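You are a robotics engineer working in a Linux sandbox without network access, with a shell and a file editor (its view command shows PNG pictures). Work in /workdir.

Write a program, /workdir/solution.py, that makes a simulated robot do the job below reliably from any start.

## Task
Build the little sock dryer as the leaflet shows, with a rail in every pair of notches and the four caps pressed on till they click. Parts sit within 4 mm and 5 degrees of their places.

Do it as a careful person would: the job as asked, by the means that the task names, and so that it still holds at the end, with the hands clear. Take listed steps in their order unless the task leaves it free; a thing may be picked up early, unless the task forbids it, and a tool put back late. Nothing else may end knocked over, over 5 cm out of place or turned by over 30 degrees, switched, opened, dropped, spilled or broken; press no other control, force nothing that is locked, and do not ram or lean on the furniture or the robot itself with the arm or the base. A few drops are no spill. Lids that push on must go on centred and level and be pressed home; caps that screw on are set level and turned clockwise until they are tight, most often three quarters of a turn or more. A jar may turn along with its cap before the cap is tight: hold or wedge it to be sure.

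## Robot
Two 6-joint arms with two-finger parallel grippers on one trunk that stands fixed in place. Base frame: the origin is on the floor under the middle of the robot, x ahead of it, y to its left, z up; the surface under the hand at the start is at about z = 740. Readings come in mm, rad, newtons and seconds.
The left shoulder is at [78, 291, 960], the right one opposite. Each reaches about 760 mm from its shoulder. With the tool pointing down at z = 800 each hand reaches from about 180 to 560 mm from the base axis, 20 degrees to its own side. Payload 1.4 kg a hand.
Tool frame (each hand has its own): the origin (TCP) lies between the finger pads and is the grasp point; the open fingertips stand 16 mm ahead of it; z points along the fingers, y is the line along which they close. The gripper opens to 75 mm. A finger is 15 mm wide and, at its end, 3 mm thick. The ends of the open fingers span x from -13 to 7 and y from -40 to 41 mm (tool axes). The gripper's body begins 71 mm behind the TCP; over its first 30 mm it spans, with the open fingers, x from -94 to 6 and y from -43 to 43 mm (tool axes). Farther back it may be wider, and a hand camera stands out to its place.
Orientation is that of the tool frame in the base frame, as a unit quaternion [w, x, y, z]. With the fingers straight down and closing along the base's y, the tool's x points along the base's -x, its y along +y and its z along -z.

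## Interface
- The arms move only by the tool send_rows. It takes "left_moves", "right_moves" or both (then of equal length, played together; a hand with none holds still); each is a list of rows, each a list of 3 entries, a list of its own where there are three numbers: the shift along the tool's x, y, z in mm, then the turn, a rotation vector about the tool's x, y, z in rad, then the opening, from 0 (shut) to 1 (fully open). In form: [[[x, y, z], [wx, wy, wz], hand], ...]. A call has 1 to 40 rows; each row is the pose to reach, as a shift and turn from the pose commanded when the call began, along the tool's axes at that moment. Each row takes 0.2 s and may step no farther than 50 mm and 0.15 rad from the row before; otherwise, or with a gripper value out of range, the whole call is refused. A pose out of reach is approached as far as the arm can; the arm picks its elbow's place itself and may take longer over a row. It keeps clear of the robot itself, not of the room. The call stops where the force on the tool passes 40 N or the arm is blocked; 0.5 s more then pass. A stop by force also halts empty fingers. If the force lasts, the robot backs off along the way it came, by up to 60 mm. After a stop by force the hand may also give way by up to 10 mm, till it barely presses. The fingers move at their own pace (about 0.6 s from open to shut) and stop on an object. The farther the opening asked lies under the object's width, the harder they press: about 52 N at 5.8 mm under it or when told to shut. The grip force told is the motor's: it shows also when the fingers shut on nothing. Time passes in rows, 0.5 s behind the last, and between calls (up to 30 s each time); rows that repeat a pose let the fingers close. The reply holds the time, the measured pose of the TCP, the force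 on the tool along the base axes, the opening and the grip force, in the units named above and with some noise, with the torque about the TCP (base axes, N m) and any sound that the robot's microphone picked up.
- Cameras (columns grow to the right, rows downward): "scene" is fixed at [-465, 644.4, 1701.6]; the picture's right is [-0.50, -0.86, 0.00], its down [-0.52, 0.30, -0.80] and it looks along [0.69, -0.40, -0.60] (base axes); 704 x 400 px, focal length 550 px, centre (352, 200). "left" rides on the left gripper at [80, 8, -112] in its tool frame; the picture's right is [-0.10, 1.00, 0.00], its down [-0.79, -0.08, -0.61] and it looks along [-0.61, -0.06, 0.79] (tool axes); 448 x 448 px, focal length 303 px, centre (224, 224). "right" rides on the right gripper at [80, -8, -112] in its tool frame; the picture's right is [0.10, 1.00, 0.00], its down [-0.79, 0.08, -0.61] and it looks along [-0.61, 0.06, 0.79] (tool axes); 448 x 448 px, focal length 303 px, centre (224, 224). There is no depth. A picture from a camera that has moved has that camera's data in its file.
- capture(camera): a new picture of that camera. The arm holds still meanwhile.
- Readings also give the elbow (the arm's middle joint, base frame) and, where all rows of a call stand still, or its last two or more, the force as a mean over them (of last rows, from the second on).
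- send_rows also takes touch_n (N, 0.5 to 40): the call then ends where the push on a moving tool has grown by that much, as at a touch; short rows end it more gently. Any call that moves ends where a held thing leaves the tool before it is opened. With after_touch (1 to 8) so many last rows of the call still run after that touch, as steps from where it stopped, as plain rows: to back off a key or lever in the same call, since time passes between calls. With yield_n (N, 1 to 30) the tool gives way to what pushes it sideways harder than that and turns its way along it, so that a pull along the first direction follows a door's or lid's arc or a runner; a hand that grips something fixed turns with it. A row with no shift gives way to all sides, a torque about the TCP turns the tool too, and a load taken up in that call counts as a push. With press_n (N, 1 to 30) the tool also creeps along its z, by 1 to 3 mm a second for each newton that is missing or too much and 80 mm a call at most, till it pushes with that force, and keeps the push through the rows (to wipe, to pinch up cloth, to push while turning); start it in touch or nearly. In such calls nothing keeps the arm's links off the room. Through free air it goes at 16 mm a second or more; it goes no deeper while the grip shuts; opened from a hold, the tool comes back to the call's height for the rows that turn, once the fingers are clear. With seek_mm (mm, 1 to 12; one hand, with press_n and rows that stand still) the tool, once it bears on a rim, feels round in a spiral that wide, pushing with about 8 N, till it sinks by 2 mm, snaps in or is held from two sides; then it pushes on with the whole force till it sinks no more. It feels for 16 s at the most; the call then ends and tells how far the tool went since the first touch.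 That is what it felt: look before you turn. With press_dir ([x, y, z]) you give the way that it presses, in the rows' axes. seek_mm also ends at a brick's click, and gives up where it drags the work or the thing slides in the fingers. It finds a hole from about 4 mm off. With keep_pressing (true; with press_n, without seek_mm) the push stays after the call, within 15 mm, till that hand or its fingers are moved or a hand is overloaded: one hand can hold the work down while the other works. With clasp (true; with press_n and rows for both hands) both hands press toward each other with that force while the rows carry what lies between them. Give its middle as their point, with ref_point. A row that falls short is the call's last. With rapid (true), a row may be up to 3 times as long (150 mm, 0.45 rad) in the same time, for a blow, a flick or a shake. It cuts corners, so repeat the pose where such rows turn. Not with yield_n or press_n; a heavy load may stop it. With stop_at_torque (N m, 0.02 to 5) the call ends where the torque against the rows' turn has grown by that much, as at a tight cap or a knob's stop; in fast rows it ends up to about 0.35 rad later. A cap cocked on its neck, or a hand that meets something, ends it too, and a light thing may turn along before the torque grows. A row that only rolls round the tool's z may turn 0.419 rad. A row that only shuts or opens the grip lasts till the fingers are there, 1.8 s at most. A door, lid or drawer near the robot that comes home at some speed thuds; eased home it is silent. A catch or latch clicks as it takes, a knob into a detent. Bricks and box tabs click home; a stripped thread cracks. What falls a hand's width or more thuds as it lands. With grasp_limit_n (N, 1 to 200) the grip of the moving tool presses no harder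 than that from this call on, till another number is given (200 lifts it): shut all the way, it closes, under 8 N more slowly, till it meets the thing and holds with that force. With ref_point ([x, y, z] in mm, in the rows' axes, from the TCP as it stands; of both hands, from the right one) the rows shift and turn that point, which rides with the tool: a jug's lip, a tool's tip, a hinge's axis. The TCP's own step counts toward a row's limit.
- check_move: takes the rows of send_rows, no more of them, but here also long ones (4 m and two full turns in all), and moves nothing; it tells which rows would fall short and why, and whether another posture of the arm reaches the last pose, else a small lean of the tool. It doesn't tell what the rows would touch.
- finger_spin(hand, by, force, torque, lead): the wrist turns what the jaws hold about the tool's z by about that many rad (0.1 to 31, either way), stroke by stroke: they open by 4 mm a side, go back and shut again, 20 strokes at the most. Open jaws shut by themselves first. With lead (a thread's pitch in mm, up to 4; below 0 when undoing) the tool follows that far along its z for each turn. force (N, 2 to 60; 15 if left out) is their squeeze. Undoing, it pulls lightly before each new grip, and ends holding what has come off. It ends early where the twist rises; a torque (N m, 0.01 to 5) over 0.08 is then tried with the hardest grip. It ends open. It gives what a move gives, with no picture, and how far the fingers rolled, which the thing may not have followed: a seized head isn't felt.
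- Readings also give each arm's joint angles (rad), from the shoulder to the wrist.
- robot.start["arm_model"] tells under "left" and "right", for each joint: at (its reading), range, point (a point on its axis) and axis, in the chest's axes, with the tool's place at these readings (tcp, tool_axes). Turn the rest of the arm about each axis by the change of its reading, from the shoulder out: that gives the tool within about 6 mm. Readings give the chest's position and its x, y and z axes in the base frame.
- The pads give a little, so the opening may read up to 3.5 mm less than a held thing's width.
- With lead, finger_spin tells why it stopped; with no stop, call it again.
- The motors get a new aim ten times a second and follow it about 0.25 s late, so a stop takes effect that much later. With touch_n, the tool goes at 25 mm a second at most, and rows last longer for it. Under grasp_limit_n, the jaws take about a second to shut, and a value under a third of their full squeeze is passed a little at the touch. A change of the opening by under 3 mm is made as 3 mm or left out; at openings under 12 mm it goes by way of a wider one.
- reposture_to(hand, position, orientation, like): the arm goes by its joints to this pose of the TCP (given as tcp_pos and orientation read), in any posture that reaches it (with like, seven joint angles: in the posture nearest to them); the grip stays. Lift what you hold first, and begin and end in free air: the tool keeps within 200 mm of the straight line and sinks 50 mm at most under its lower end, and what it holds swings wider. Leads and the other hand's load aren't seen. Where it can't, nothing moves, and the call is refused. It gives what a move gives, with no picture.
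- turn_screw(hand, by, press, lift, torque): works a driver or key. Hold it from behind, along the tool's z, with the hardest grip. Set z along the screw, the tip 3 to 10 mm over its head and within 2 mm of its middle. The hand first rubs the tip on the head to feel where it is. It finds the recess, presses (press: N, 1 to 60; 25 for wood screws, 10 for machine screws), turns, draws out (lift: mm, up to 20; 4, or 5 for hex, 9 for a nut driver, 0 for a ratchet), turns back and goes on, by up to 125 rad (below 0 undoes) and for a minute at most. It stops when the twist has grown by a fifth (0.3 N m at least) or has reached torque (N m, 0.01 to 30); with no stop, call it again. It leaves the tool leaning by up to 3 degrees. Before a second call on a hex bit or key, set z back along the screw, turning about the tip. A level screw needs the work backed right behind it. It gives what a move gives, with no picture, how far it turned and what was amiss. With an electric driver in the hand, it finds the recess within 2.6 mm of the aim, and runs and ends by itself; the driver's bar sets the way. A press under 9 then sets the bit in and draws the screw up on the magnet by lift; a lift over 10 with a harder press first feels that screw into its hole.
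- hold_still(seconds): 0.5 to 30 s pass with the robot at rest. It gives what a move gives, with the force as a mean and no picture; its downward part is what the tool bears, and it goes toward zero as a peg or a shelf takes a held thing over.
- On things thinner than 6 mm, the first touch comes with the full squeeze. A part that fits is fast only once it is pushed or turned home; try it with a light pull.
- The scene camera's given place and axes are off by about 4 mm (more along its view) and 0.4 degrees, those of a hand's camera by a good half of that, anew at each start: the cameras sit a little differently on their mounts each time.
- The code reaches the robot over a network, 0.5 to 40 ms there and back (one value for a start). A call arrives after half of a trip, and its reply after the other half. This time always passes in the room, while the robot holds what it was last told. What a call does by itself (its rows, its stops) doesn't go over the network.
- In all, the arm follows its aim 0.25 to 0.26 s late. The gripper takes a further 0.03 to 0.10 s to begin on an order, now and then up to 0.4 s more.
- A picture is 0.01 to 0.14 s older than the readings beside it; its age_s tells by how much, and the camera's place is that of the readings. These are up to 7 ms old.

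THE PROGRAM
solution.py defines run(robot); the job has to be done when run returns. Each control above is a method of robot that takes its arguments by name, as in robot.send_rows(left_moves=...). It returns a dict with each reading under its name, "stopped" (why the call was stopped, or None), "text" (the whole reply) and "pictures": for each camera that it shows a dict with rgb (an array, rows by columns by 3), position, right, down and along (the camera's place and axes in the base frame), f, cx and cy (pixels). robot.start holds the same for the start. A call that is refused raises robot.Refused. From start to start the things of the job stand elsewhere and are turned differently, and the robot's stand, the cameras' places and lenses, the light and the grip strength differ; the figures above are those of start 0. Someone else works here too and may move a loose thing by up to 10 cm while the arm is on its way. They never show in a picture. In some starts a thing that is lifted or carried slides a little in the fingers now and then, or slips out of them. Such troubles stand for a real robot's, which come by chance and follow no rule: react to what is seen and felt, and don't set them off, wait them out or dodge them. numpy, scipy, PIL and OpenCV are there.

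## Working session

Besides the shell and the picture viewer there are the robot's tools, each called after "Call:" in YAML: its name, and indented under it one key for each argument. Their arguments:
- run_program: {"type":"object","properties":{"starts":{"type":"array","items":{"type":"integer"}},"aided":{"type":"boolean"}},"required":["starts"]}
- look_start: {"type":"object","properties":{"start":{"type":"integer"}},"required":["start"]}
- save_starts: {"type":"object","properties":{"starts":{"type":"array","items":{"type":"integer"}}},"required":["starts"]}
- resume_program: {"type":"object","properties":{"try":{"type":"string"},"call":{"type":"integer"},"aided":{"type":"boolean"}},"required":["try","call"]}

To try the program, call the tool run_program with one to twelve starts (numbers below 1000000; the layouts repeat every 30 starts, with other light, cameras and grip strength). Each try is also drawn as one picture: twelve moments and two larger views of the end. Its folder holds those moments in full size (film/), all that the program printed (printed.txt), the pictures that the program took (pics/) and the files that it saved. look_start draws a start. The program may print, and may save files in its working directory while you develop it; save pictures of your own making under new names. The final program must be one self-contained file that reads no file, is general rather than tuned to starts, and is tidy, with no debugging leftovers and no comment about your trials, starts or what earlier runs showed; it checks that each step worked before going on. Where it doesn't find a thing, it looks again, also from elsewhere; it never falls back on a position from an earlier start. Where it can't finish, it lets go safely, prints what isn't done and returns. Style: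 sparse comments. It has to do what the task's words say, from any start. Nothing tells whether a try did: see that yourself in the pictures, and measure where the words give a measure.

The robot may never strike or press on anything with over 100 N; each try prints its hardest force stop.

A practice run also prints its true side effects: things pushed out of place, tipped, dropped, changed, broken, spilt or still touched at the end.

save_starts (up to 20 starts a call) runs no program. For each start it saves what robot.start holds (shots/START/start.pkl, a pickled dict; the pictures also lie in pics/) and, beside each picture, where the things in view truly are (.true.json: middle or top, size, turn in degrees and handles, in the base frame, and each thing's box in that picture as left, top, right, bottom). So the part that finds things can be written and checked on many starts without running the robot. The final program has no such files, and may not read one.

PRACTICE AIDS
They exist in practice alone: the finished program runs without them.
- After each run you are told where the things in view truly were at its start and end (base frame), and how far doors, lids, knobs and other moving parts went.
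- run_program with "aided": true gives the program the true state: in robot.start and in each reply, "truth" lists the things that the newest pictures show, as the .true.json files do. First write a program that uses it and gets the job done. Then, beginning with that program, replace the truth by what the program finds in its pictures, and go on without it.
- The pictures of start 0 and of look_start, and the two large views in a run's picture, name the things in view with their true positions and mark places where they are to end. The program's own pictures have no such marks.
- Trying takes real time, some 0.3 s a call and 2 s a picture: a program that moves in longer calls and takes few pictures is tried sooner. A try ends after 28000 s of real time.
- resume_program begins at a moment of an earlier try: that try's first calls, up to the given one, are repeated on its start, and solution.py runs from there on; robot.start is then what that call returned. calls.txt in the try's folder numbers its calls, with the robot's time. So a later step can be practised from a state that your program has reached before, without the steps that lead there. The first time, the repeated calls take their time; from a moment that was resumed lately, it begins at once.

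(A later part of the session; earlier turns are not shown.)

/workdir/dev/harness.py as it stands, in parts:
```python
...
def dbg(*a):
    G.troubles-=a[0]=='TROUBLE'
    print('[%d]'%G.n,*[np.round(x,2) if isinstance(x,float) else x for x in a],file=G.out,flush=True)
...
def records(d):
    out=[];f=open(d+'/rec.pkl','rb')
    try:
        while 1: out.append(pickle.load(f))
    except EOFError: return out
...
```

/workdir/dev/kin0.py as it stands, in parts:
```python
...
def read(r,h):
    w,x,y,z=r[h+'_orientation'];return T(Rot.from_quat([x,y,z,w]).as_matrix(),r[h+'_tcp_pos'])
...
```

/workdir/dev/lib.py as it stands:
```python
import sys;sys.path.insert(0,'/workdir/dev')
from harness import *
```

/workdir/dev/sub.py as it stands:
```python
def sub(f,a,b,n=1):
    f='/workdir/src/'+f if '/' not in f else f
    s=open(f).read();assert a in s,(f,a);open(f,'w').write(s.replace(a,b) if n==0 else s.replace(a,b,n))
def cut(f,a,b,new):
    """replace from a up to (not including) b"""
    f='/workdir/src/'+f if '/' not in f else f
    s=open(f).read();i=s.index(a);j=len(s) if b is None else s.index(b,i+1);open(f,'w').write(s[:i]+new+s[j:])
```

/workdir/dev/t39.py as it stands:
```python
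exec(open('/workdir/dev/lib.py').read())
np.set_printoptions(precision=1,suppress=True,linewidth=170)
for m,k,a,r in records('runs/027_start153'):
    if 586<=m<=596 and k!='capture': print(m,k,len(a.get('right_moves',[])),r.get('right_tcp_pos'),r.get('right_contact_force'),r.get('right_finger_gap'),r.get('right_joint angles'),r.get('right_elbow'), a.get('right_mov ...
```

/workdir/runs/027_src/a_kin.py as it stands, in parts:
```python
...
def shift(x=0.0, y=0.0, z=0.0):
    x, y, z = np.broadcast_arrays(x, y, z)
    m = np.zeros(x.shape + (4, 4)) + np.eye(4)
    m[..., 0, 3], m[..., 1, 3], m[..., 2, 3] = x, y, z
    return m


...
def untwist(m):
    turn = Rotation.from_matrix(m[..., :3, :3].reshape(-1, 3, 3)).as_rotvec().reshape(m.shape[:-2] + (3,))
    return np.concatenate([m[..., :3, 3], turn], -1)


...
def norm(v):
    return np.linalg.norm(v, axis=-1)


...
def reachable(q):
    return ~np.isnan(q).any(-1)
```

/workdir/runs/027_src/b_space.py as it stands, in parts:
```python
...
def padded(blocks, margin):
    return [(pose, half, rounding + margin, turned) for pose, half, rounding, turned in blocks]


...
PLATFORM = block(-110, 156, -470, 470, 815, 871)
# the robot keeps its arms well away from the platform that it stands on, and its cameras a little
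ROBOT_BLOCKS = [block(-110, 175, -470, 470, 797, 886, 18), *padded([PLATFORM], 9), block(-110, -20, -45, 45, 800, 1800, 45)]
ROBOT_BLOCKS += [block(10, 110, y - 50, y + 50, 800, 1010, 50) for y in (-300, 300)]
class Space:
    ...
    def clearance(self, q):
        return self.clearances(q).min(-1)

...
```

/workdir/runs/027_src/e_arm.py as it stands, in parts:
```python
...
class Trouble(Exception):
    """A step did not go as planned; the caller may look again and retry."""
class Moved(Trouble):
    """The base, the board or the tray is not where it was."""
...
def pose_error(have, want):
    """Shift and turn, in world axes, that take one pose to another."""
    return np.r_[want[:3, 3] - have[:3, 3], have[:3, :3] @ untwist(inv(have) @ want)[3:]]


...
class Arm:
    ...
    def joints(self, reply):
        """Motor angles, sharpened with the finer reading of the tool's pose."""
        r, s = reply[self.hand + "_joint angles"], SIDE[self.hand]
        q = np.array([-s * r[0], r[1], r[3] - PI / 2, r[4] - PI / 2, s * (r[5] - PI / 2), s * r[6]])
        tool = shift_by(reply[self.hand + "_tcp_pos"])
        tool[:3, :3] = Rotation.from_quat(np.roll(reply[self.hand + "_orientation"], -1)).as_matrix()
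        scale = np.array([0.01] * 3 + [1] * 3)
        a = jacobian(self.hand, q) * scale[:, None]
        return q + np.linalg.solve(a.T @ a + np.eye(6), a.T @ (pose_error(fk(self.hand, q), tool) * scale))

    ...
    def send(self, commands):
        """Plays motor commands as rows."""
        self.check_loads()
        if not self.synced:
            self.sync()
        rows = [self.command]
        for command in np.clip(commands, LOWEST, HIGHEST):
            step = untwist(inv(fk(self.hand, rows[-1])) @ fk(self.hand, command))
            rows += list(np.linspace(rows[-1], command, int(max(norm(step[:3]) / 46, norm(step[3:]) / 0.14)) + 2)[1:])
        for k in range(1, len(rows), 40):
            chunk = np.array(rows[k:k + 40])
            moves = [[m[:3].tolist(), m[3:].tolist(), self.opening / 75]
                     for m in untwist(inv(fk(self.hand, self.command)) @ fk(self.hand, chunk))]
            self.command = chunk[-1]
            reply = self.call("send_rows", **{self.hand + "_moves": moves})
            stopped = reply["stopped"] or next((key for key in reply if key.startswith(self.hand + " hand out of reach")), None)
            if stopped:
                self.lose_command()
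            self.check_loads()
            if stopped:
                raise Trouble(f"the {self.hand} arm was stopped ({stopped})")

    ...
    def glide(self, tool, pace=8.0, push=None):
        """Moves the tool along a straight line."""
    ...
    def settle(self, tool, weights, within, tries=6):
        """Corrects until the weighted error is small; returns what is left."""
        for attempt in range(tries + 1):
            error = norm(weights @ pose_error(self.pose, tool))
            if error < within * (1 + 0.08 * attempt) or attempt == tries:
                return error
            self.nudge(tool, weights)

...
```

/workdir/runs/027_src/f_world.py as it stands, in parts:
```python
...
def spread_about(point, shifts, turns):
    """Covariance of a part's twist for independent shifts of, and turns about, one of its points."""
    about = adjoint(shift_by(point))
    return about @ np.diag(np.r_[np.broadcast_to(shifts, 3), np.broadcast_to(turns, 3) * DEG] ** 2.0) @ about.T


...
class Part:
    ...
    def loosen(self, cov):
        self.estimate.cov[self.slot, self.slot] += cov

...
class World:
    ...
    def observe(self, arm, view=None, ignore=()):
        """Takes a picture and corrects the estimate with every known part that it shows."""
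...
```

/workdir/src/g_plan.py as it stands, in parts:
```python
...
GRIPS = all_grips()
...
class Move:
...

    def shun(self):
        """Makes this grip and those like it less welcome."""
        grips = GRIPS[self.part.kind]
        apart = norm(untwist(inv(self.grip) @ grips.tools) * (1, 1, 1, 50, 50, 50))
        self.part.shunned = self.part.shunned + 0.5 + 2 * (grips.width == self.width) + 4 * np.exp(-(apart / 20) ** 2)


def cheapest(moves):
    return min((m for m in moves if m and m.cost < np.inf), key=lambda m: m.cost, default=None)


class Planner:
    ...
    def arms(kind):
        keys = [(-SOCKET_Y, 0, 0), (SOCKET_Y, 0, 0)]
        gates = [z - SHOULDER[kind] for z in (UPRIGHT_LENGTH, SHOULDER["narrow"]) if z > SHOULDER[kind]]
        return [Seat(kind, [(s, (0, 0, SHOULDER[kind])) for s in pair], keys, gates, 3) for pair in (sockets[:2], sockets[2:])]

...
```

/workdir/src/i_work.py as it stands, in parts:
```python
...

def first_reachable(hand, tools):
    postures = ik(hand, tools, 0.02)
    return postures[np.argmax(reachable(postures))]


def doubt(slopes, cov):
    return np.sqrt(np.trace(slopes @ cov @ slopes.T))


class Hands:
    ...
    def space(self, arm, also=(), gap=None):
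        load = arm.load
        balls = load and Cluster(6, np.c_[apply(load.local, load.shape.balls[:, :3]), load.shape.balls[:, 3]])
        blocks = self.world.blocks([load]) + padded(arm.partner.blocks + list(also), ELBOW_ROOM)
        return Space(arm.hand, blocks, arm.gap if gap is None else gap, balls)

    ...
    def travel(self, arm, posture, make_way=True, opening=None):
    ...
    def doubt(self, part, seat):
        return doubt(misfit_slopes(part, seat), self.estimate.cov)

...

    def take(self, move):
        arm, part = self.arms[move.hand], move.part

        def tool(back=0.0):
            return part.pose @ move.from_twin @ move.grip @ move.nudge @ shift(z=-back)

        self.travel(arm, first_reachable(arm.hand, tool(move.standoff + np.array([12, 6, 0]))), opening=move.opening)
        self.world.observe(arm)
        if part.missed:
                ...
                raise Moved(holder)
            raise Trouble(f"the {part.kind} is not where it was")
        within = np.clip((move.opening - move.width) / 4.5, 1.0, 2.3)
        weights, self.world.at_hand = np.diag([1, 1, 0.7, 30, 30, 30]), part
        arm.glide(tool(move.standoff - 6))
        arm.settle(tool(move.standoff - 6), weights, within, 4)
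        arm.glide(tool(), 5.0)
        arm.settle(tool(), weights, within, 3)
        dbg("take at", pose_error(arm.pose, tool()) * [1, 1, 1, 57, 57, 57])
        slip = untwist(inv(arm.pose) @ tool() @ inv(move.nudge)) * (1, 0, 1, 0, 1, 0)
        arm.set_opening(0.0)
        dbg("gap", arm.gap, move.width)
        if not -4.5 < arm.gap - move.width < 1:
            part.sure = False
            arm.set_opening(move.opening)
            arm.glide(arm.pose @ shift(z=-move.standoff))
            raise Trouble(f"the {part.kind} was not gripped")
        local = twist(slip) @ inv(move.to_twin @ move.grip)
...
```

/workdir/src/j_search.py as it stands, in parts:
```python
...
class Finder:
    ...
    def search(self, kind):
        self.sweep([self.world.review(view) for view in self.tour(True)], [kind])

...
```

View /workdir/v/m.png

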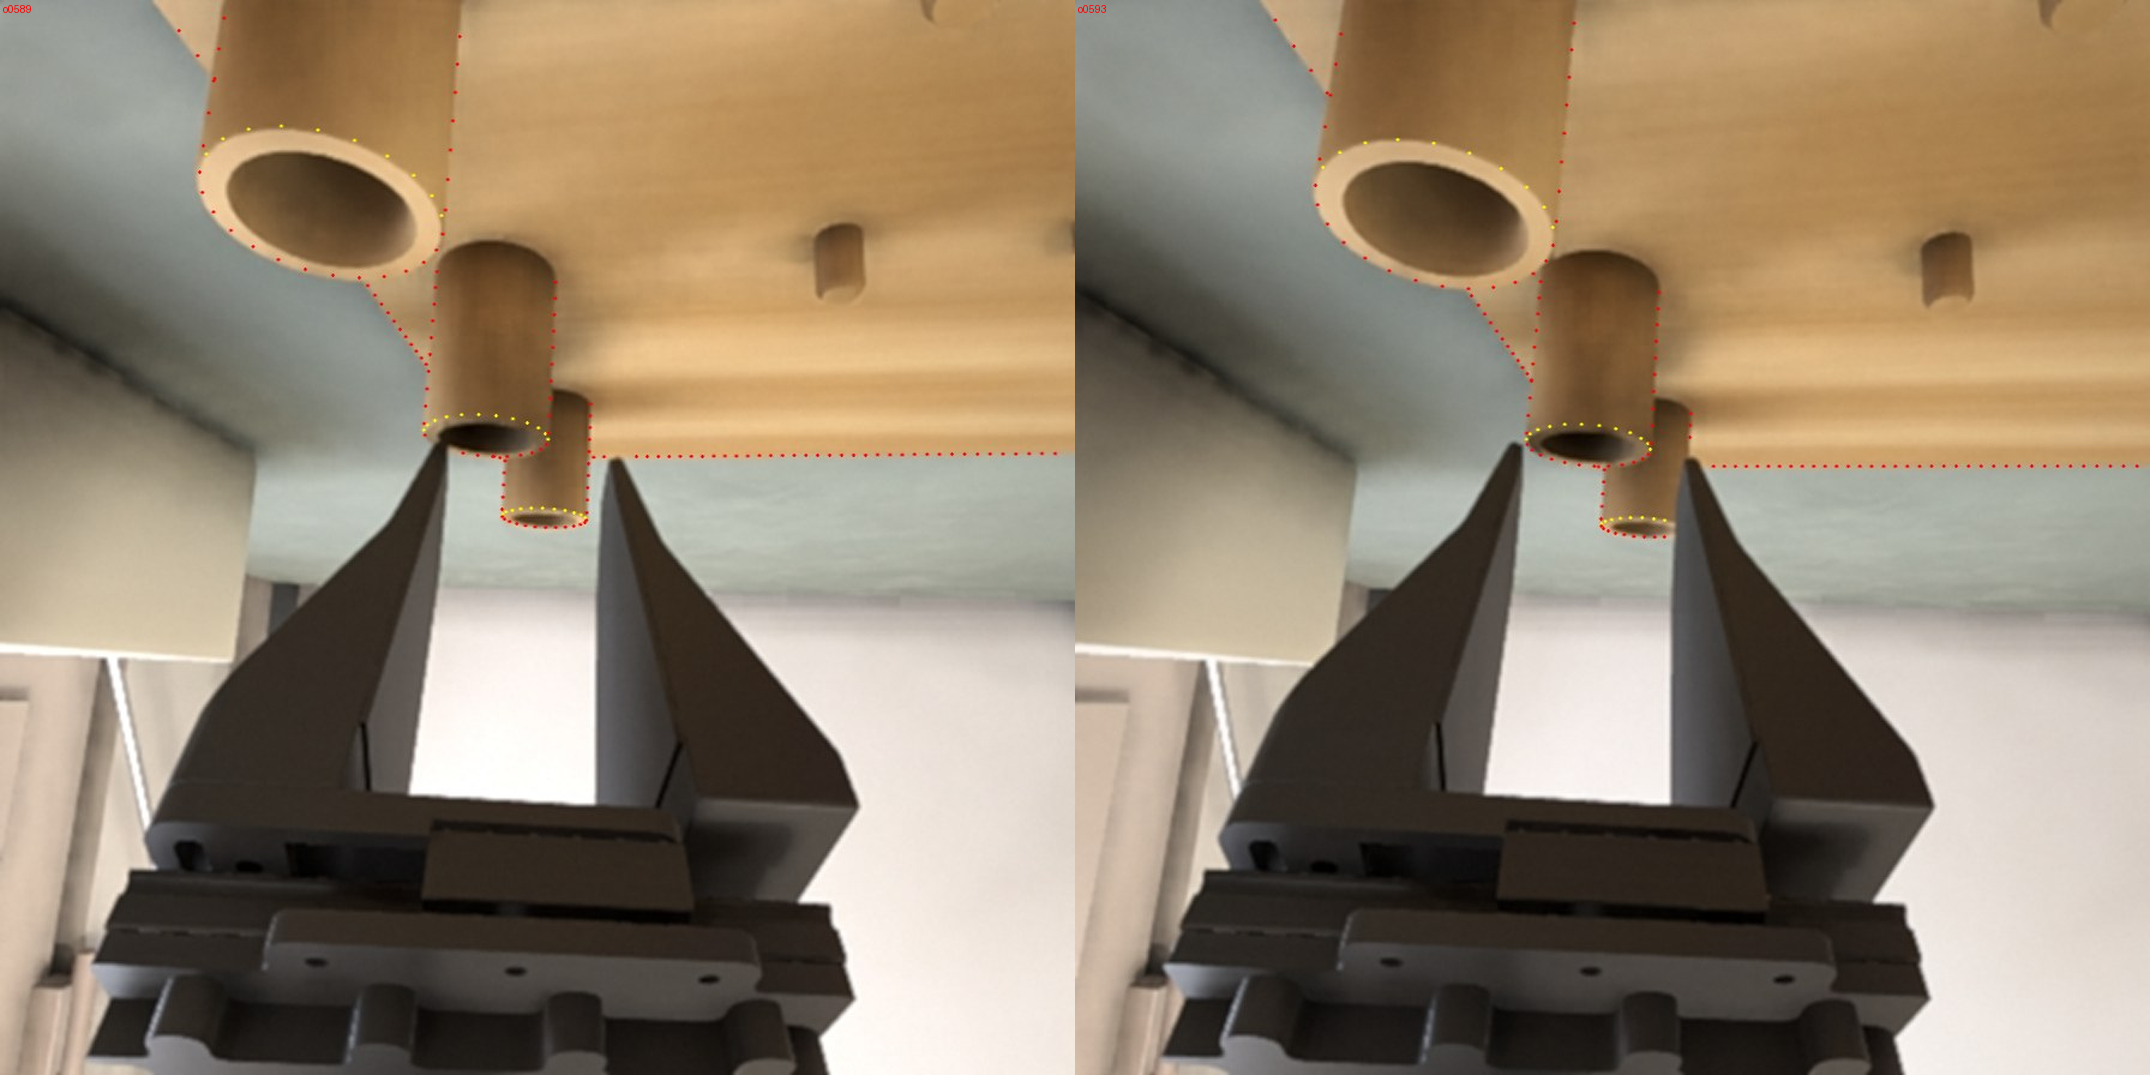

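```bash
cd /workdir && sed -n '/^def ik/,$p' src/a_kin.py; cat > dev/t40.py <<'E'
import re,glob
for f in sorted(glob.glob('runs/02[4-9]_start*/log.txt')):
    L=open(f).read().split('\n');mv=None
    for i,l in enumerate(L):
        if ' MOVE ' in l: mv=l if ' w 10 ' in l and (' na' in l or ' wi' in l) else None;see=None
        if mv and ' see ' in l and see is None: see=l
        if mv and 'take at' in l:
            p=mv.split()[3];m=re.search(p+r':[\d./]+',see)
            print(f[5:-8].replace('_start','/'),re.sub(r'\s+',' ',mv[:mv.index(' to ')].replace('MOVE ','').replace('RELAY ','')),m and m.group(0)[4:],re.sub(r'\s+',' ',l.replace('take at','')),L[i+1].split()[2], 'XXX' if any('not gripped' in x for x in L[i:i+5]) else '');mv=None
E
python3 dev/t40.py | cut -c1-170
```

```text
def ik(hand, tool, margin=0.0):
    """Joint angles for tool poses; NaN where out of reach."""
    wrist = tool @ inv(FLANGE)
    w = wrist[..., :3, 3] - ROOT[hand]
    yaw = np.arctan2(w[..., 1], w[..., 0])
    r = rot(2, -yaw) @ wrist
    pitch = wrap(np.arctan2(r[..., 0, 2], r[..., 2, 2]) + PI / 4) - PI / 4
    x = np.hypot(w[..., 0], w[..., 1]) - 20 + 74 * np.sin(pitch)
    z = w[..., 2] + 74 * np.cos(pitch)
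    upper, fore = 264, np.hypot(245, 60)
    cos = (x * x + z * z - upper ** 2 - fore ** 2) / (2 * upper * fore)
    bend = np.arccos(np.clip(cos, -1, 1))
    shoulder = np.arctan2(x, z) - np.arctan2(fore * np.sin(bend), upper + fore * np.cos(bend))
    elbow = bend - np.arctan2(245, 60)
    q = np.stack([yaw, shoulder, elbow, pitch - shoulder - elbow,
                  np.arcsin(np.clip(-r[..., 1, 2], -1, 1)), np.arctan2(r[..., 1, 0], r[..., 1, 1])], -1)
    good = (np.abs(cos) < 1) & (bend > 4 * margin) & ((q > LOWEST + margin) & (q < HIGHEST - margin)).all(-1)
    return np.where(good[..., None], q, np.nan)


def jacobian(hand, q, point=None):
    f = frames(hand, q)
    axes = np.stack([f[..., j, :3, AXES[j]] for j in range(6)], -2)
    point = f[..., 6, :3, 3] if point is None else point
    lever = np.asarray(point)[..., None, :] - f[..., :6, :3, 3]
    return np.swapaxes(np.concatenate([np.cross(axes, lever), axes], -1), -1, -2)


def reachable(q):
    return ~np.isnan(q).any(-1)
024/124 [159] left wi0 cost 11.6 w 10 tilt 19>20 at [104.2 -6.4 32.5] 0.96/596 [169] [ 0.3 -0.3 0.3 0.3 -0.1 0. ] 8.6 
024/124 [201] left wi1 cost 11.9 w 10 tilt 33>33 at [104.2 -8.6 30.8] 0.99/607 [208] [ 0. 0.4 -0.6 0.2 -0.2 -0.2] 8.6 
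024/134 [140] left wi1 cost 11.5 w 10 tilt 20>20 at [104.2 -6.4 32.5] 0.98/609 [149] [-0.1 -0.5 0.4 -0. -0. 0.2] 8.6 
024/134 [177] left wi0 cost 12.2 w 10 tilt 46>46 at [104.2 -10.3 28.6] 0.87/608 [186] [-0.6 0.6 -1.5 -0.2 1. -0.1] 8.6 
024/144 [151] right wi1 cost 14.4 w 10 tilt 46>45 at [-104.2 7.5 28.8] 0.89/419 [160] [-0.6 0.3 -0.8 0.4 0.2 0.1] 8.6 
024/144 [366] left na0 cost 12.7 w 10 tilt 45>45 at [-69.2 10.3 28.6] 0.77/348 [376] [-0.1 -1.4 -8. 0.6 -1.1 0.5] 0.0 XXX
024/144 [388] left na1 cost 12.8 w 10 tilt 46>45 at [-69.2 10.3 28.6] 0.70/577 [398] [-2. -4.7 -5.3 0. -0.5 -0.4] 0.0 XXX
024/144 [409] left na0 cost 17.5 w 10 tilt 51>52 at [-69.2 11. 30.4] 0.55/305 [418] [-0.8 -0.3 -0.5 0.2 0.1 0.2] 8.6 
025/120 [144] left wi0 cost 12.5 w 10 tilt 45>45 at [104.2 -10.3 28.6] 0.57/397 [154] [-0.6 -0.3 -0.4 0.1 -0.5 -0. ] 8.4 
025/120 [368] left na1 cost 12.5 w 10 tilt 46>46 at [ 69.2 -10.3 28.6] 0.74/562 [378] [ 0. 1.2 -0.7 -0.4 0.5 -0.2] 8.4 
025/120 [400] left na0 cost 16.8 w 10 tilt 47>46 at [-69.2 -10.3 28.6] 0.94/597 [412] [ 1.6 -2. 2.9 -1. 0.1 -0.4] 0.0 XXX
025/120 [423] right na0 cost 27.7 w 10 tilt 40>39 at [69.2 -9.5 29.8] 0.95/562 [433] [-8.8 -1.3 -8. -0.1 3.2 0.4] 0.0 XXX
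025/120 [443] left na0 cost 20.9 w 10 tilt 46>46 at [-69.2 -10.3 28.6] 0.95/568 [455] [-4.1 2.9 -8.4 -0.5 1.2 0.3] 0.0 XXX
025/120 [466] left na0 cost 30.2 w 10 tilt 46>46 at [-69.2 -10.3 28.6] 0.94/614 [475] [ 0.8 -0.2 0.6 -0.2 -0. 0.5] 0.0 XXX
025/122 [395] right na1 cost 24.7 w 10 tilt 40>39 at [-69.2 -9.5 29.8] 0.97/560 [405] [-0.6 0.1 -0.9 0.3 0.3 0.3] 8.4 
025/125 [188] right wi1 cost 19.0 w 10 tilt 52>52 at [104.2 -11. 30.4] 0.92/621 [194] [ 0. -0. -0. -0.1 0.3 0.2] 8.4 
025/125 [455] right na1 cost 17.7 w 10 tilt 59>58 at [ 69.2 -11.5 29.1] 0.90/618 [463] [-0.1 0.3 -1.1 0.1 0.4 -0.1] 8.4 
025/130 [169] right wi1 cost 32.4 w 10 tilt 39>51 at [-104.2 5.6 29.9] 0.64/591 [180] [-0.7 -0.4 1.1 0.6 0.1 -0.2] 8.5 
025/130 [498] right na0 cost 17.4 w 10 tilt 59>58 at [-69.2 11.5 29.1] 0.92/564 [510] [-0.1 0.1 -0.4 -0.2 0.2 -0.2] 8.5 
025/130 [527] right na1 cost 12.2 w 10 tilt 40>39 at [-69.2 9.5 29.8] 0.97/560 [534] [ 0.1 0.4 -1. -0. -0.5 0.4] 8.5 
025/149 [202] left wi0 cost 11.6 w 10 tilt 26>26 at [104.2 -7.5 31.7] 0.98/605 [214] [-0. 0.3 -1.4 -0.1 0.3 -0.3] 8.4 
026/137 [427] right na1 cost 40.8 w 10 tilt 35>34 at [-69.2 7.7 22.2] 0.93/592 [438] [-7. -2.7 -8.1 -0.9 2.8 -0.3] 0.0 XXX
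026/137 [448] right na1 cost 45.0 w 10 tilt 35>34 at [-69.2 7.7 22.2] 0.93/581 [457] [ 1.6 1.3 1. -0.1 0.5 0.1] 8.6 
026/137 [498] right na1 cost 53.3 w 10 tilt 23>22 at [69.2 9.3 21. ] 0.98/590 [504] [ 0.3 -0.6 0.2 -0.1 0.1 0. ] 8.5 
026/139 [404] left na0 cost 15.5 w 10 tilt 46>45 at [ 69.2 -10.3 28.6] 0.99/363 [416] [-4.7 -1.5 -8.5 0.8 0.8 -0.4] 0.0 XXX
026/139 [427] left na1 cost 15.5 w 10 tilt 46>45 at [ 69.2 -10.3 28.6] 0.81/556 [438] [ 0. -0.5 -0.8 0.2 -0.1 0.1] 8.6 
026/140 [373] right na1 cost 28.7 w 10 tilt 27>26 at [-69.2 -7.5 31.7] 0.97/565 [384] [ 0.3 0.2 -0.5 0.4 0.4 0.2] 8.6 
026/148 [226] left wi1 cost 14.6 w 10 tilt 26>26 at [-104.2 7.5 31.7] 0.96/610 [236] [-0.6 -0.1 0.1 0.3 -0.5 0.1] 8.4 
026/148 [402] left na0 cost 16.1 w 10 tilt 39>39 at [-69.2 9.5 29.8] 0.97/360 [414] [-3.3 -1.8 -8.5 0.1 -0.3 -0.4] 0.0 XXX
026/148 [426] left na1 cost 16.1 w 10 tilt 39>39 at [-69.2 9.5 29.8] 0.79/561 [438] [-0.5 -1. 1.6 0.1 -0. -0.3] 8.7 
027/150 [146] left wi0 cost 15.7 w 10 tilt 45>46 at [104.2 -10.3 28.6] 0.53/386 [158] [-0.6 1.4 -1.7 0.1 0.3 0. ] 8.4 
027/150 [367] left na1 cost 15.6 w 10 tilt 46>45 at [ 69.2 -10.3 28.6] 0.76/564 [379] [-4.6 -4.3 -7.6 -0.1 -0.1 -0.8] 0.0 XXX
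027/150 [415] right na0 cost 38.8 w 10 tilt 33>33 at [-69.2 8.6 30.8] 0.97/653 [424] [ 0.8 0. -1.4 0.4 0. 0.4] 8.4 
027/150 [465] left na0 cost 15.6 w 10 tilt 46>45 at [-69.2 -10.3 28.6] 0.90/624 [477] [-3. 5.2 -5.9 1. 1.6 0.7] 0.0 XXX
027/150 [515] left na0 cost 22.1 w 10 tilt 46>45 at [-69.2 -10.3 28.6] 0.96/628 [525] [-0.9 -0.2 0.2 -0.2 1.5 -0.1] 0.0 XXX
027/150 [563] left na0 cost 31.6 w 10 tilt 52>52 at [-69.2 -7.8 28. ] 0.94/634 [574] [-0.2 0.7 -1.5 0.1 -0.1 0.2] 8.4 
027/153 [156] left wi0 cost 15.0 w 10 tilt 32>33 at [104.2 -8.6 30.8] 0.83/435 [163] [-0.7 -0.2 -1. 0.1 0.3 0.1] 8.4 
027/153 [196] left wi1 cost 14.6 w 10 tilt 26>26 at [104.2 -7.5 31.7] 0.98/588 [206] [-4.7 4.3 -8.2 0.4 0.1 0. ] 0.0 XXX
027/153 [449] left na1 cost 14.5 w 10 tilt 26>26 at [69.2 -7.5 31.7] 0.98/603 [461] [-0.4 1.2 -1.6 0. 0.3 -0.3] 8.4 
027/154 [144] left wi0 cost 14.5 w 10 tilt 26>26 at [-104.2 7.5 31.7] 0.93/563 [152] [ 0.7 -0.1 1.2 0.2 -0.4 0.3] 8.6 
027/154 [181] left wi1 cost 15.0 w 10 tilt 33>32 at [-104.2 8.6 30.8] 0.93/616 [188] [-0.5 0.8 -0.5 0.1 -0.5 -0.6] 8.6 
027/160 [186] left wi1 cost 17.0 w 10 tilt 52>52 at [104.2 11. 30.4] 0.95/612 [194] [ 0.1 -0.5 0.3 -0.3 -0.4 -0.1] 8.4 
027/160 [468] right na1 cost 51.4 w 10 tilt 40>39 at [69.2 -9.5 29.8] 0.98/504 [476] [ 0.7 0.5 -0.1 0.1 -0.3 0.1] 8.4 
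027/160 [495] right na1 cost 16.3 w 10 tilt 52>52 at [-69.2 11. 30.4] 0.89/632 [506] [-0.7 0.4 0.5 0.9 -0.4 0.7] 8.4 
027/164 [170] left wi0 cost 15.2 w 10 tilt 46>46 at [104.2 -10.3 28.6] 0.64/387 [181] [-1.3 2.7 -6.3 1.5 -0.6 0.7] 0.0 XXX
027/164 [193] left wi1 cost 15.2 w 10 tilt 45>45 at [104.2 -10.3 28.6] 0.74/585 [205] [-1.7 4.7 -8.1 1.6 -0.2 0.9] 0.0 XXX
027/166 [150] right wi0 cost 16.4 w 10 tilt 39>39 at [104.2 9.5 32.8] 0.99/598 [156] [-0.3 -0. 0.3 0.1 -0.2 0.1] 8.5 
027/166 [373] right na0 cost 16.6 w 10 tilt 39>39 at [69.2 9.5 29.8] 0.94/560 [380] [ 0.3 -0.5 -1.1 0.1 -0. 0.5] 8.5 
027/167 [434] right na1 cost 35.7 w 10 tilt 34>34 at [-69.2 7.7 22.2] 0.98/582 [447] [-0.5 -0.3 -1.7 0.3 1.2 0.5] 8.4 
027/175 [451] right na1 cost 42.0 w 10 tilt 38>38 at [69.2 7.1 23. ] 0.93/454 [459] [-0.1 0.2 -1.5 -0.7 -0.2 -0.3] 8.6 
027/178 [225] left wi1 cost 14.6 w 10 tilt 26>26 at [104.2 -7.5 31.7] 0.96/617 [234] [-0.7 -0.4 -0.1 0.1 -0.1 -0.2] 8.5 
027/178 [411] left na0 cost 15.0 w 10 tilt 33>33 at [69.2 -8.6 30.8] 0.99/431 [418] [ 0.2 0.8 -0.4 -0.4 0.3 -0.4] 8.5 
```

```bash
cd /workdir && cat > dev/t41.py <<'E'
exec(open('/workdir/dev/lib.py').read())
import re
np.set_printoptions(precision=1,suppress=True,linewidth=200)
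oth=[]
for f in sorted(glob.glob('runs/02[5-7]_start*/log.txt')):
    L=open(f).read().split('\n');mv=None;ev=[]
    for i,l in enumerate(L):
        if ' MOVE ' in l: mv=l;see=None
        if mv and ' see ' in l and see is None: see=int(l[1:l.index(']')])
        if mv and 'take at' in l:
            res=np.array(l[l.index('at [')+4:-1].split(),float)[:3]
            ev.append((mv.split()[2],see,int(l[1:l.index(']')]),res,any('not gripped' in x for x in L[i:i+5]),' w 10 ' in mv and (' na' in mv or ' wi' in mv),mv.split()[3]));mv=None
    R={n:(k,a,r) for n,k,a,r in records(f[:-8]) if k=='send_rows'}
    for hand,a,b,res,bad,tooth,p in ev:
        ns=[n for n in range(a+1,b+1) if n in R]
        rot_=Rotation.from_quat(np.roll(R[b][2][hand+'_orientation'],-1)).as_matrix()
        goal=np.array(R[b][2][hand+'_tcp_pos'])+res
        e=np.array([(goal-R[n][2][hand+'_tcp_pos'])@rot_ for n in ns])
        k=[i for i in range(1,len(ns)) if len(R[ns[i]][1][hand+'_moves'])>3][-1:] or [len(ns)-1];k=k[0]
        if tooth: print(f[5:-8].replace('_start','/'),a,'XXX' if bad else '   ','before',e[k-1],'after',e[k],'then',e[k+1:].ravel())
        else: oth.append((e[k][2],bad,p[:2]))
for kind in 'up wi ra na ca'.split():
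    z=np.array([o[0] for o in oth if o[2]==kind and not o[1]]);print(kind,len(z),np.percentile(z,[50,90,97,100]),[round(o[0],1) for o in oth if o[2]==kind and o[1]])
E
python3 dev/t41.py | cut -c1-170
```

```text
025/120 148     before [-0.1 -1.4 19.5] after [-2.5 -2.4  1.4] then [-0.3 -1.2  0.3  0.1 -0.6  0.5]
025/120 372     before [ 0.6  1.3 17.2] after [ 2.1  1.4 -0.2] then [ 2.8  2.  -1.6  2.1  1.2 -1.   1.3 -0.1 -0.4]
025/120 403 XXX before [-0.8  0.  18.7] after [7.  2.8 3. ] then [-0.2  0.5 -1.9  7.4 -0.3  3.3 -3.2 -2.  -0.9]
025/120 426 XXX before [ 0.8 -1.4 17.3] after [ 8.4 -3.1  3.5] then [ 8.6 -2.8  2.4  8.4 -2.6  2.1 11.8 -1.7 -0.2]
025/120 447 XXX before [-2.   1.3 17. ] after [3.7 4.6 1.1] then [-4.1  0.1 -2.9 -6.  -1.4 -2.3  8.8  3.3  2.8]
025/120 470 XXX before [ 0.5  1.5 17.4] after [2.5 0.9 1. ] then [-15.1  -3.1  -3.4  -1.   -0.1   0.2]
025/122 398     before [ 0.7  0.4 19.4] after [0.8 1.4 0.9] then [2.2 1.1 1.8 1.  0.1 0.3]
025/125 191     before [ 0.7 -0.7 18.7] after [0. 0. 0.] then []
025/125 459     before [-0.3  0.6 17.8] after [1.  0.3 0.5] then []
025/130 174     before [ 1.2  0.5 27.7] after [ 1.  -2.   1.7] then [-1.  -1.  -0.9  1.   0.6 -0.7]
025/130 503     before [ 1.5  1.8 18.2] after [-0.8  2.5  0.4] then [-0.1  1.2  0.   0.4  0.1  0.1]
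025/130 529     before [-0.   1.  17.5] after [ 5.8  1.  -1. ] then [0.6 0.4 0.8]
025/149 206     before [-0.3  0.8 17.9] after [-0.8 -1.2  0.9] then [ 1.4  3.   0.4  1.4  0.9  0.9  0.9 -0.   1.1]
026/137 430 XXX before [-0.4  1.7 32.9] after [ 8.3 -1.4  5.1] then [ 8.5 -1.3  5.2 10.8 -2.6  2.7 10.4 -2.6  2.7]
026/137 451     before [-1.3 -0.  33.8] after [ 6.2 -3.5  4.8] then [ 3.2 -1.1  2.9  2.8 -0.6  2.2 -1.8  1.4 -0.1]
026/137 501     before [-1.9  0.1 25.1] after [-1.9 -1.9 -0.2] then [-0.1 -0.7 -0.2]
026/139 407 XXX before [ 0.4 -2.8 17.8] after [ 5.2 -5.8  8. ] then [ 5.6 -5.6  7.7  5.2 -5.3  7.   5.5 -4.5  6.8]
026/139 430     before [ 2.2 -0.3 18.4] after [ 0.2 -0.4  0.1] then [ 1.5 -0.4  0.6  0.3  0.   0.9]
026/140 377     before [-0.8 -0.1 18.9] after [-2.5 -1.5  0.5] then [-0.5 -0.8  0.6 -0.1  0.2  0.6]
026/148 231     before [-0.6  1.1 19.2] after [-2.  -1.   0.1] then [-0.1 -0.6 -0. ]
026/148 407 XXX before [-0.3 -1.8 18.8] after [ 3.4 -3.9  8.9] then [ 3.5 -3.4  8.7  3.9 -3.2  8.4  3.8 -2.8  8. ]
026/148 429     before [-3.1 -0.7 16.8] after [ 0.4 -1.9  8.3] then [ 0.1 -1.3  8.1  0.2 -1.2  7.8 -1.8 -0.6 -0.6]
027/150 151     before [ 1.   0.6 18. ] after [ 2.8 -1.6 -0.1] then [ 2.7 -0.2 -0.5  2.4 -0.3 -0.2  2.2 -0.7  0.1]
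027/150 371 XXX before [-0.3 -1.2 19.3] after [ 2.7 -5.3  9. ] then [ 2.6 -4.9  8.4  2.4 -4.8  8.3  2.5 -4.8  8.3]
027/150 418     before [-0.2 -0.  17.8] after [ 1.2 -1.   0.9] then [-1.4 -0.3  1.8  0.1  0.   1.5  0.1 -0.1  1.6]
027/150 469 XXX before [-3.2  2.3 17.7] after [4.1 6.4 3.5] then [5.1 6.2 3.1 5.1 6.2 2.7 5.7 5.8 2.3]
027/150 519 XXX before [ 3.  -1.6 17.6] after [6.2 1.4 1.9] then [-1.5 -2.  -1.   1.7 -1.1 -1.4  0.4 -0.2 -0.8]
027/150 566     before [ 1.7  2.2 26.8] after [2.  0.5 0.1] then [1.7 0.2 0.3 1.7 0.4 0.4 1.4 0.6 0.6]
027/153 161     before [ 0.6  0.6 17.4] after [ 0.4 -0.7  0.9] then []
027/153 199 XXX before [-0.6 -1.1 18.6] after [ 7.6 -5.7  5.9] then [ 7.8 -4.7  5.5  7.7 -4.6  5.2  7.9 -4.5  5. ]
027/153 455     before [ 1.4  1.1 18.7] after [1.8 1.5 0.2] then [ 2.   0.4  1.1  1.5 -0.2  0.4  1.8 -0.4  0.8]
027/154 148     before [ 0.2  0.6 17.3] after [ 1.  -0.4  2.2] then [ 3.5 -0.5  1.6 -0.6  0.7 -1.1]
027/154 184     before [ 0.1  0.3 18.8] after [ 0.6 -0.7 -0.2] then [ 0.9 -0.5  0. ]
027/160 189     before [ 0.4 -0.6 18.3] after [ 1.4  1.9 -0.6] then [-0.1 -0.5 -0.4]
027/160 472     before [ 1.4  1.1 17.6] after [-0.4  0.5  0.6] then []
027/160 498     before [ 1.5 -2.3 17.4] after [ 2.5 -3.4 -2. ] then [-0.  -1.2 -1.1 -0.1 -0.9 -1.   0.   0.2 -0.9]
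027/164 175 XXX before [ 1.  -0.2 18.8] after [ 5.6 -3.5  3.9] then [ 5.5 -2.7  3.6  5.6 -2.5  3.3  6.3 -2.   2.2]
027/164 196 XXX before [-0.9 -0.  17.2] after [ 8.9 -3.3  3.1] then [ 9.1 -2.3  2.1  8.9 -2.5  2.   8.9 -2.8  2. ]
027/166 154     before [-0.4  0.2 19.1] after [-0.2  0.3 -0.2] then []
027/166 376     before [-0.1  0.3 18.6] after [-0.9  1.2  0.7] then [0.3 0.3 1.2]
027/167 438     before [ 0.7  0.4 34.3] after [11.6 -5.1  4.6] then [ 8.3 -2.5  4.9  1.3  0.4  1.8  1.4 -0.2  1.2]
027/175 454     before [-0.6  1.2 33.1] after [4.3 1.3 0.6] then [ 1.8 -0.3  1.5  1.   0.2  1.1]
027/178 230     before [ 0.9  0.9 17.6] after [-0.4 -1.   0.1] then [-0.3 -0.7  0.3]
027/178 415     before [ 1.2  1.8 18.1] after [ 2.   2.8 -0.8] then [ 0.9  0.2 -0.1]
up 112 [0.3 1.3 2.2 4.5] []
wi 54 [-0.1  1.4  2.8  5.3] []
ra 219 [0.1 1.2 1.8 2.4] []
na 51 [0.  0.8 0.9 1.2] [np.float64(10.1)]
ca 133 [0.4 1.9 3.9 9.3] [np.float64(3.8)]
```

```bash
cd /workdir && cat > /tmp/e2.py <<'E'
exec(open('dev/sub.py').read())
cut('i_work.py','def first_reachable','def doubt(slopes','')
cut('i_work.py','    def take(self, move):','        dbg("take at"','''    def sight(self, arm, part):
        self.world.observe(arm)
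        if part.missed:
            part.sure, holder = False, part if part is self.world.base else part.parent
            if holder is not None and holder.missed:
                raise Moved(holder)
            raise Trouble(f"the {part.kind} is not where it was")

    def reach(self, move):
        """Brings the open fingers round a part, anew if a fingertip lands on it."""
        arm, part, room = self.arms[move.hand], move.part, move.opening - move.width
        weights, within = np.diag([1, 1, 0.7, 30, 30, 30]), np.clip(room / 4.5, 1.0, 2.3)
        backs = move.standoff + np.array([12, 6, 0])
        postures = ik(arm.hand, move.tool(backs), 0.02)
        free = np.where(reachable(postures), self.space(arm, gap=move.opening).clearance(np.nan_to_num(postures)), -np.inf)
        k = np.argmax(np.minimum(free, 8))
        self.travel(arm, postures[k], opening=move.opening)
        self.world.at_hand = part
        for attempt in range(3):
            if attempt:
                dbg("NOTE landed", pose_error(arm.pose, move.tool())[:3])
                arm.glide(shift(z=2) @ arm.pose @ shift(z=-move.standoff))
                part.loosen(spread_about(part.shape.middle, 1.0, 0.8))
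            self.sight(arm, part)
            if attempt == 0 and free[k] < 8:
                arm.settle(move.tool(backs[k]), weights, 3.0, 2)
            arm.glide(move.tool(move.standoff - 6))
            arm.settle(move.tool(move.standoff - 6), weights, within, 4)
            arm.glide(move.tool(), 5.0)
            if norm(pose_error(arm.pose, move.tool())[:3]) < 3.5 + 0.6 * room:
                break
        arm.settle(move.tool(), weights, within, 3)

    def take(self, move):
        arm, part = self.arms[move.hand], move.part
        self.reach(move)
''')
sub('i_work.py','pose_error(arm.pose, tool()) * [1','pose_error(arm.pose, move.tool()) * [1')
sub('i_work.py','inv(arm.pose) @ tool() @ inv(move.nudge)','inv(arm.pose) @ move.tool() @ inv(move.nudge)')
cut('g_plan.py','    def shun(self):','def cheapest','''    def tool(self, back=0.0):
        """The tool pose that takes the part, or one drawn back from it."""
        return self.part.pose @ self.from_twin @ self.grip @ self.nudge @ shift(z=-back)

    def shun(self):
        """Makes this grip and those like it less welcome, the more so the oftener they fail."""
        grips, part = GRIPS[self.part.kind], self.part
        apart = norm(untwist(inv(self.grip) @ grips.tools) * (1, 1, 1, 50, 50, 50))
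        before = np.broadcast_to(part.shunned, apart.shape)[self.index]
        part.shunned = part.shunned + 0.5 + 2 * (grips.width == self.width) + min(4 + before, 25) * np.exp(-(apart / 20) ** 2)


''')
sub('b_space.py','padded([PLATFORM], 9)','padded([PLATFORM], 14)')
E
python3 /tmp/e2.py; grep -n "first_reachable" src/* dev/harness.py dev/devsol.py dev/fake.py; sed -n '/def sight/,/def lift/p' src/i_work.py; (timeout 550 python3 dev/p2.py 25 10 0 4 17 > /tmp/p2a.txt 2>&1 &) ; timeout 550 python3 dev/fake.py 3 2>&1 | tail -5 | cut -c1-200; cat /tmp/p2a.txt | cut -c1-400
```

```text
    def sight(self, arm, part):
        self.world.observe(arm)
        if part.missed:
            part.sure, holder = False, part if part is self.world.base else part.parent
            if holder is not None and holder.missed:
                raise Moved(holder)
            raise Trouble(f"the {part.kind} is not where it was")

    def reach(self, move):
        """Brings the open fingers round a part, anew if a fingertip lands on it."""
        arm, part, room = self.arms[move.hand], move.part, move.opening - move.width
        weights, within = np.diag([1, 1, 0.7, 30, 30, 30]), np.clip(room / 4.5, 1.0, 2.3)
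        backs = move.standoff + np.array([12, 6, 0])
        postures = ik(arm.hand, move.tool(backs), 0.02)
        free = np.where(reachable(postures), self.space(arm, gap=move.opening).clearance(np.nan_to_num(postures)), -np.inf)
        k = np.argmax(np.minimum(free, 8))
        self.travel(arm, postures[k], opening=move.opening)
        self.world.at_hand = part
        for attempt in range(3):
            if attempt:
                dbg("NOTE landed", pose_error(arm.pose, move.tool())[:3])
                arm.glide(shift(z=2) @ arm.pose @ shift(z=-move.standoff))
                part.loosen(spread_about(part.shape.middle, 1.0, 0.8))
            self.sight(arm, part)
            if attempt == 0 and free[k] < 8:
                arm.settle(move.tool(backs[k]), weights, 3.0, 2)
            arm.glide(move.tool(move.standoff - 6))
            arm.settle(move.tool(move.standoff - 6), weights, within, 4)
            arm.glide(move.tool(), 5.0)
            if norm(pose_error(arm.pose, move.tool())[:3]) < 3.5 + 0.6 * room:
                break
        arm.settle(move.tool(), weights, within, 3)

    def take(self, move):
        arm, part = self.arms[move.hand], move.part
        self.reach(move)
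        dbg("take at", pose_error(arm.pose, move.tool()) * [1, 1, 1, 57, 57, 57])
        slip = untwist(inv(arm.pose) @ move.tool() @ inv(move.nudge)) * (1, 0, 1, 0, 1, 0)
        arm.set_opening(0.0)
        dbg("gap", arm.gap, move.width)
        if not -4.5 < arm.gap - move.width < 1:
            part.sure = False
            arm.set_opening(move.opening)
            arm.glide(arm.pose @ shift(z=-move.standoff))
            raise Trouble(f"the {part.kind} was not gripped")
        local = twist(slip) @ inv(move.to_twin @ move.grip)
        part.put(arm, local, pad_spread(local, 1.3, 0.5, 1.3, 0.6))
        arm.load, arm.load_width = part, arm.gap

    def lift(self, arm, height):
Not in place: 4 x upright
Not in place: 2 x wide arm
Not in place: 8 x rail
Not in place: 2 x narrow arm
Not in place: 4 x cap
```

```bash
cd /workdir && cat dev/fake.py | head -50; cat dev/devsol.py; timeout 550 python3 dev/fake.py 3 2>&1 | tail -22 | cut -c1-200; sleep 60; cat /tmp/p2a.txt | cut -c1-400
```

```text
# ideal stand-in robot with blank pictures, to catch plain errors before a real run
exec(open('/workdir/dev/lib.py').read())
class Fake:
    class Refused(Exception): pass
    def __init__(s,n):
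        s.start=pickle.load(open(f'/workdir/shots/{n}/start.pkl','rb'));W=World(s);s.q={h:a.q for h,a in W.arms.items()};s.c=dict(s.q);s.m={h:a.mount for h,a in W.arms.items()};s.g={h:75 for h in HANDS}
    def reply(s):
        r={'stopped':None,'text':''}
        for h,q in s.q.items():
            T=fk(h,q);k=SIDE[h];r[h+'_tcp_pos']=T[:3,3];r[h+'_orientation']=np.roll(Rotation.from_matrix(T[:3,:3]).as_quat(),1);r[h+'_finger_gap']=s.g[h];r[h+'_contact_force']=[0,0,0]
            r[h+'_joint angles']=[-k*q[0],q[1],0,q[2]+PI/2,q[3]+PI/2,k*q[4]+PI/2,k*q[5]]
        return r
    def reposture_to(s,hand,like=0,**k): s.c[hand]=s.q[hand];return s.reply()
    def send_rows(s,**k):
        for h in HANDS:
            T=fk(h,s.c[h])
            for r in k.get(h+'_moves',[]):
                s.c[h]=ik(h,T@twist(np.r_[r[0],r[1]]));s.q[h]=np.clip(s.q[h],s.c[h]-FRICTION_LAG,s.c[h]+FRICTION_LAG);s.g[h]=max(r[2]*75,11)
        return s.reply()
    def capture(s,camera):
        T=fk(camera,s.q[camera])@s.m[camera];p=dict(s.start['pictures'][camera]);p.update(rgb=p['rgb']*0+100,position=T[:3,3],right=T[:3,0],down=T[:3,1],along=T[:3,2]);return {'pictures':{camera:p}}
n=int(sys.argv[1]);os.makedirs(f'/tmp/start{n}',exist_ok=True);os.chdir(f'/tmp/start{n}');exec(open('/workdir/solution.py').read());run(Fake(n))
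exec(open('/workdir/dev/lib.py').read())
def run(robot):
    robot,n=begin(robot)
    try:
        B=Builder(robot);G.B=B;G.snap='.';G.limit=1150;G.troubles=9
        try: B.build()
        except Trouble as t: dbg('END trouble',t)
        B.finish();checkpoint(B,'END')
    except BaseException: traceback.print_exc(file=G.out);traceback.print_exc(limit=-2)
Not in place: 4 x upright
Not in place: 2 x wide arm
Not in place: 8 x rail
Not in place: 2 x narrow arm
Not in place: 4 x cap
25 42s bL~3(w12,0>0) base [404.  51.] 133 | nR~32(w10,26>26) cR18(w17,15>90) cL~22(w17,20>45) cR~28(w17,25>28)
```

```bash
cd /workdir && grep -n -A16 "^def snap\|^def restore" dev/harness.py | cut -c1-220; ls runs/027_start150/s06[5-7]* runs/027_start150/s072* runs/027_start175/s047* | tr '\n' ' '; cat /tmp/p2a.txt | cut -c1-400
```

```text
60:def restore(f):
61-    state,G.n,core.RNG.bit_generator.state=Up(open(f,'rb')).load();return state
62-def begin(robot):
63-    Proxy.real=robot;Proxy.rec=open('rec.pkl','wb');pickle.dump((0,'start',{},robot.start),Proxy.rec);G.out=open('log.txt','w');G.save=True
64-    return Proxy(),int(re.search(r'start(\d+)',os.getcwd()).group(1))
65-_picture=World.picture
66-def _snap(self,arm):
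67-    view=_picture(self,arm)
68-    if G.snap and G.B is not None: Pk(open(G.snap+'/s%04d.pkl'%G.n,'wb')).dump((G.B,arm.hand,view.rgb,view.f,view.centre))
69-    return view
70-World.picture=_snap;G.snap=None;G.B=None
71:def snap(run,start,n):
72-    '''builder as it was just after picture n was taken, the arm and the view'''
73-    B,hand,rgb,f,c=Up(open('/workdir/runs/%03d_start%d/s%04d.pkl'%(run,start,n),'rb')).load();arm=B.world.arms[hand];G.n=n
74-    if not hasattr(B.world,'site'): B.world.site=B.world.board.pose if B.world.board.known else None
75-    view=View(dict(right=(1,0,0),down=(0,1,0),along=(0,0,1),position=(0,0,0),f=f,cx=c[0]+.5,cy=c[1]+.5,rgb=rgb));view.arm,view.state=arm,(arm.q,arm.slack,arm.gap)
76-    return B,arm,B.world.aim(view)
77:def snaps(run,start): return sorted(int(f[-8:-4]) for f in glob.glob('/workdir/runs/%03d_start%d/s[0-9]*.pkl'%(run,start)))
78-def records(d):
79-    out=[];f=open(d+'/rec.pkl','rb')
80-    try:
81-        while 1: out.append(pickle.load(f))
82-    except EOFError: return out
83-exec(open('/workdir/dev/seed.py').read())
84-
85-def _misfit(self,part):
86-    h=self.height(part);pose=inv(self.pose(h))@part.pose;o=apply(pose,self.keys.mean(0))-self.keys.mean(0)
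87-    return np.array([o[0],o[1],h,wrap(heading(pose),PI)*(len(self.keys)==2)/DEG,-np.arcsin(pose[2,0])/DEG,np.arcsin(pose[2,1])/DEG*(self.kind!='rail')])
88-Seat.misfit=_misfit
runs/027_start150/s0653.pkl runs/027_start150/s0655.pkl runs/027_start150/s0657.pkl runs/027_start150/s0662.pkl runs/027_start150/s0665.pkl runs/027_start150/s0667.pkl runs/027_start150/s0669.pkl runs/027_start150/s0672.pkl runs/027_start150/s0723.pkl runs/027_start150/s0724.pkl runs/027_start150/s0728.pkl runs/027_start175/s0473.pkl runs/027_start175/s0475.pkl runs/027_start175/s0477.pkl 25 42s bL~3(w12,0>0) base [404.  51.] 133 | nR~32(w10,26>26) cR18(w17,15>90) cL~22(w17,20>45) cR~28(w17,25>28)
10 44s bL~19(w26,0>0) base [478.  59.] 164 | wL19(w10,58>58) nR~33(w10,52>38) nR~27(w10,45>45) cL~19(w17,40>25)
```

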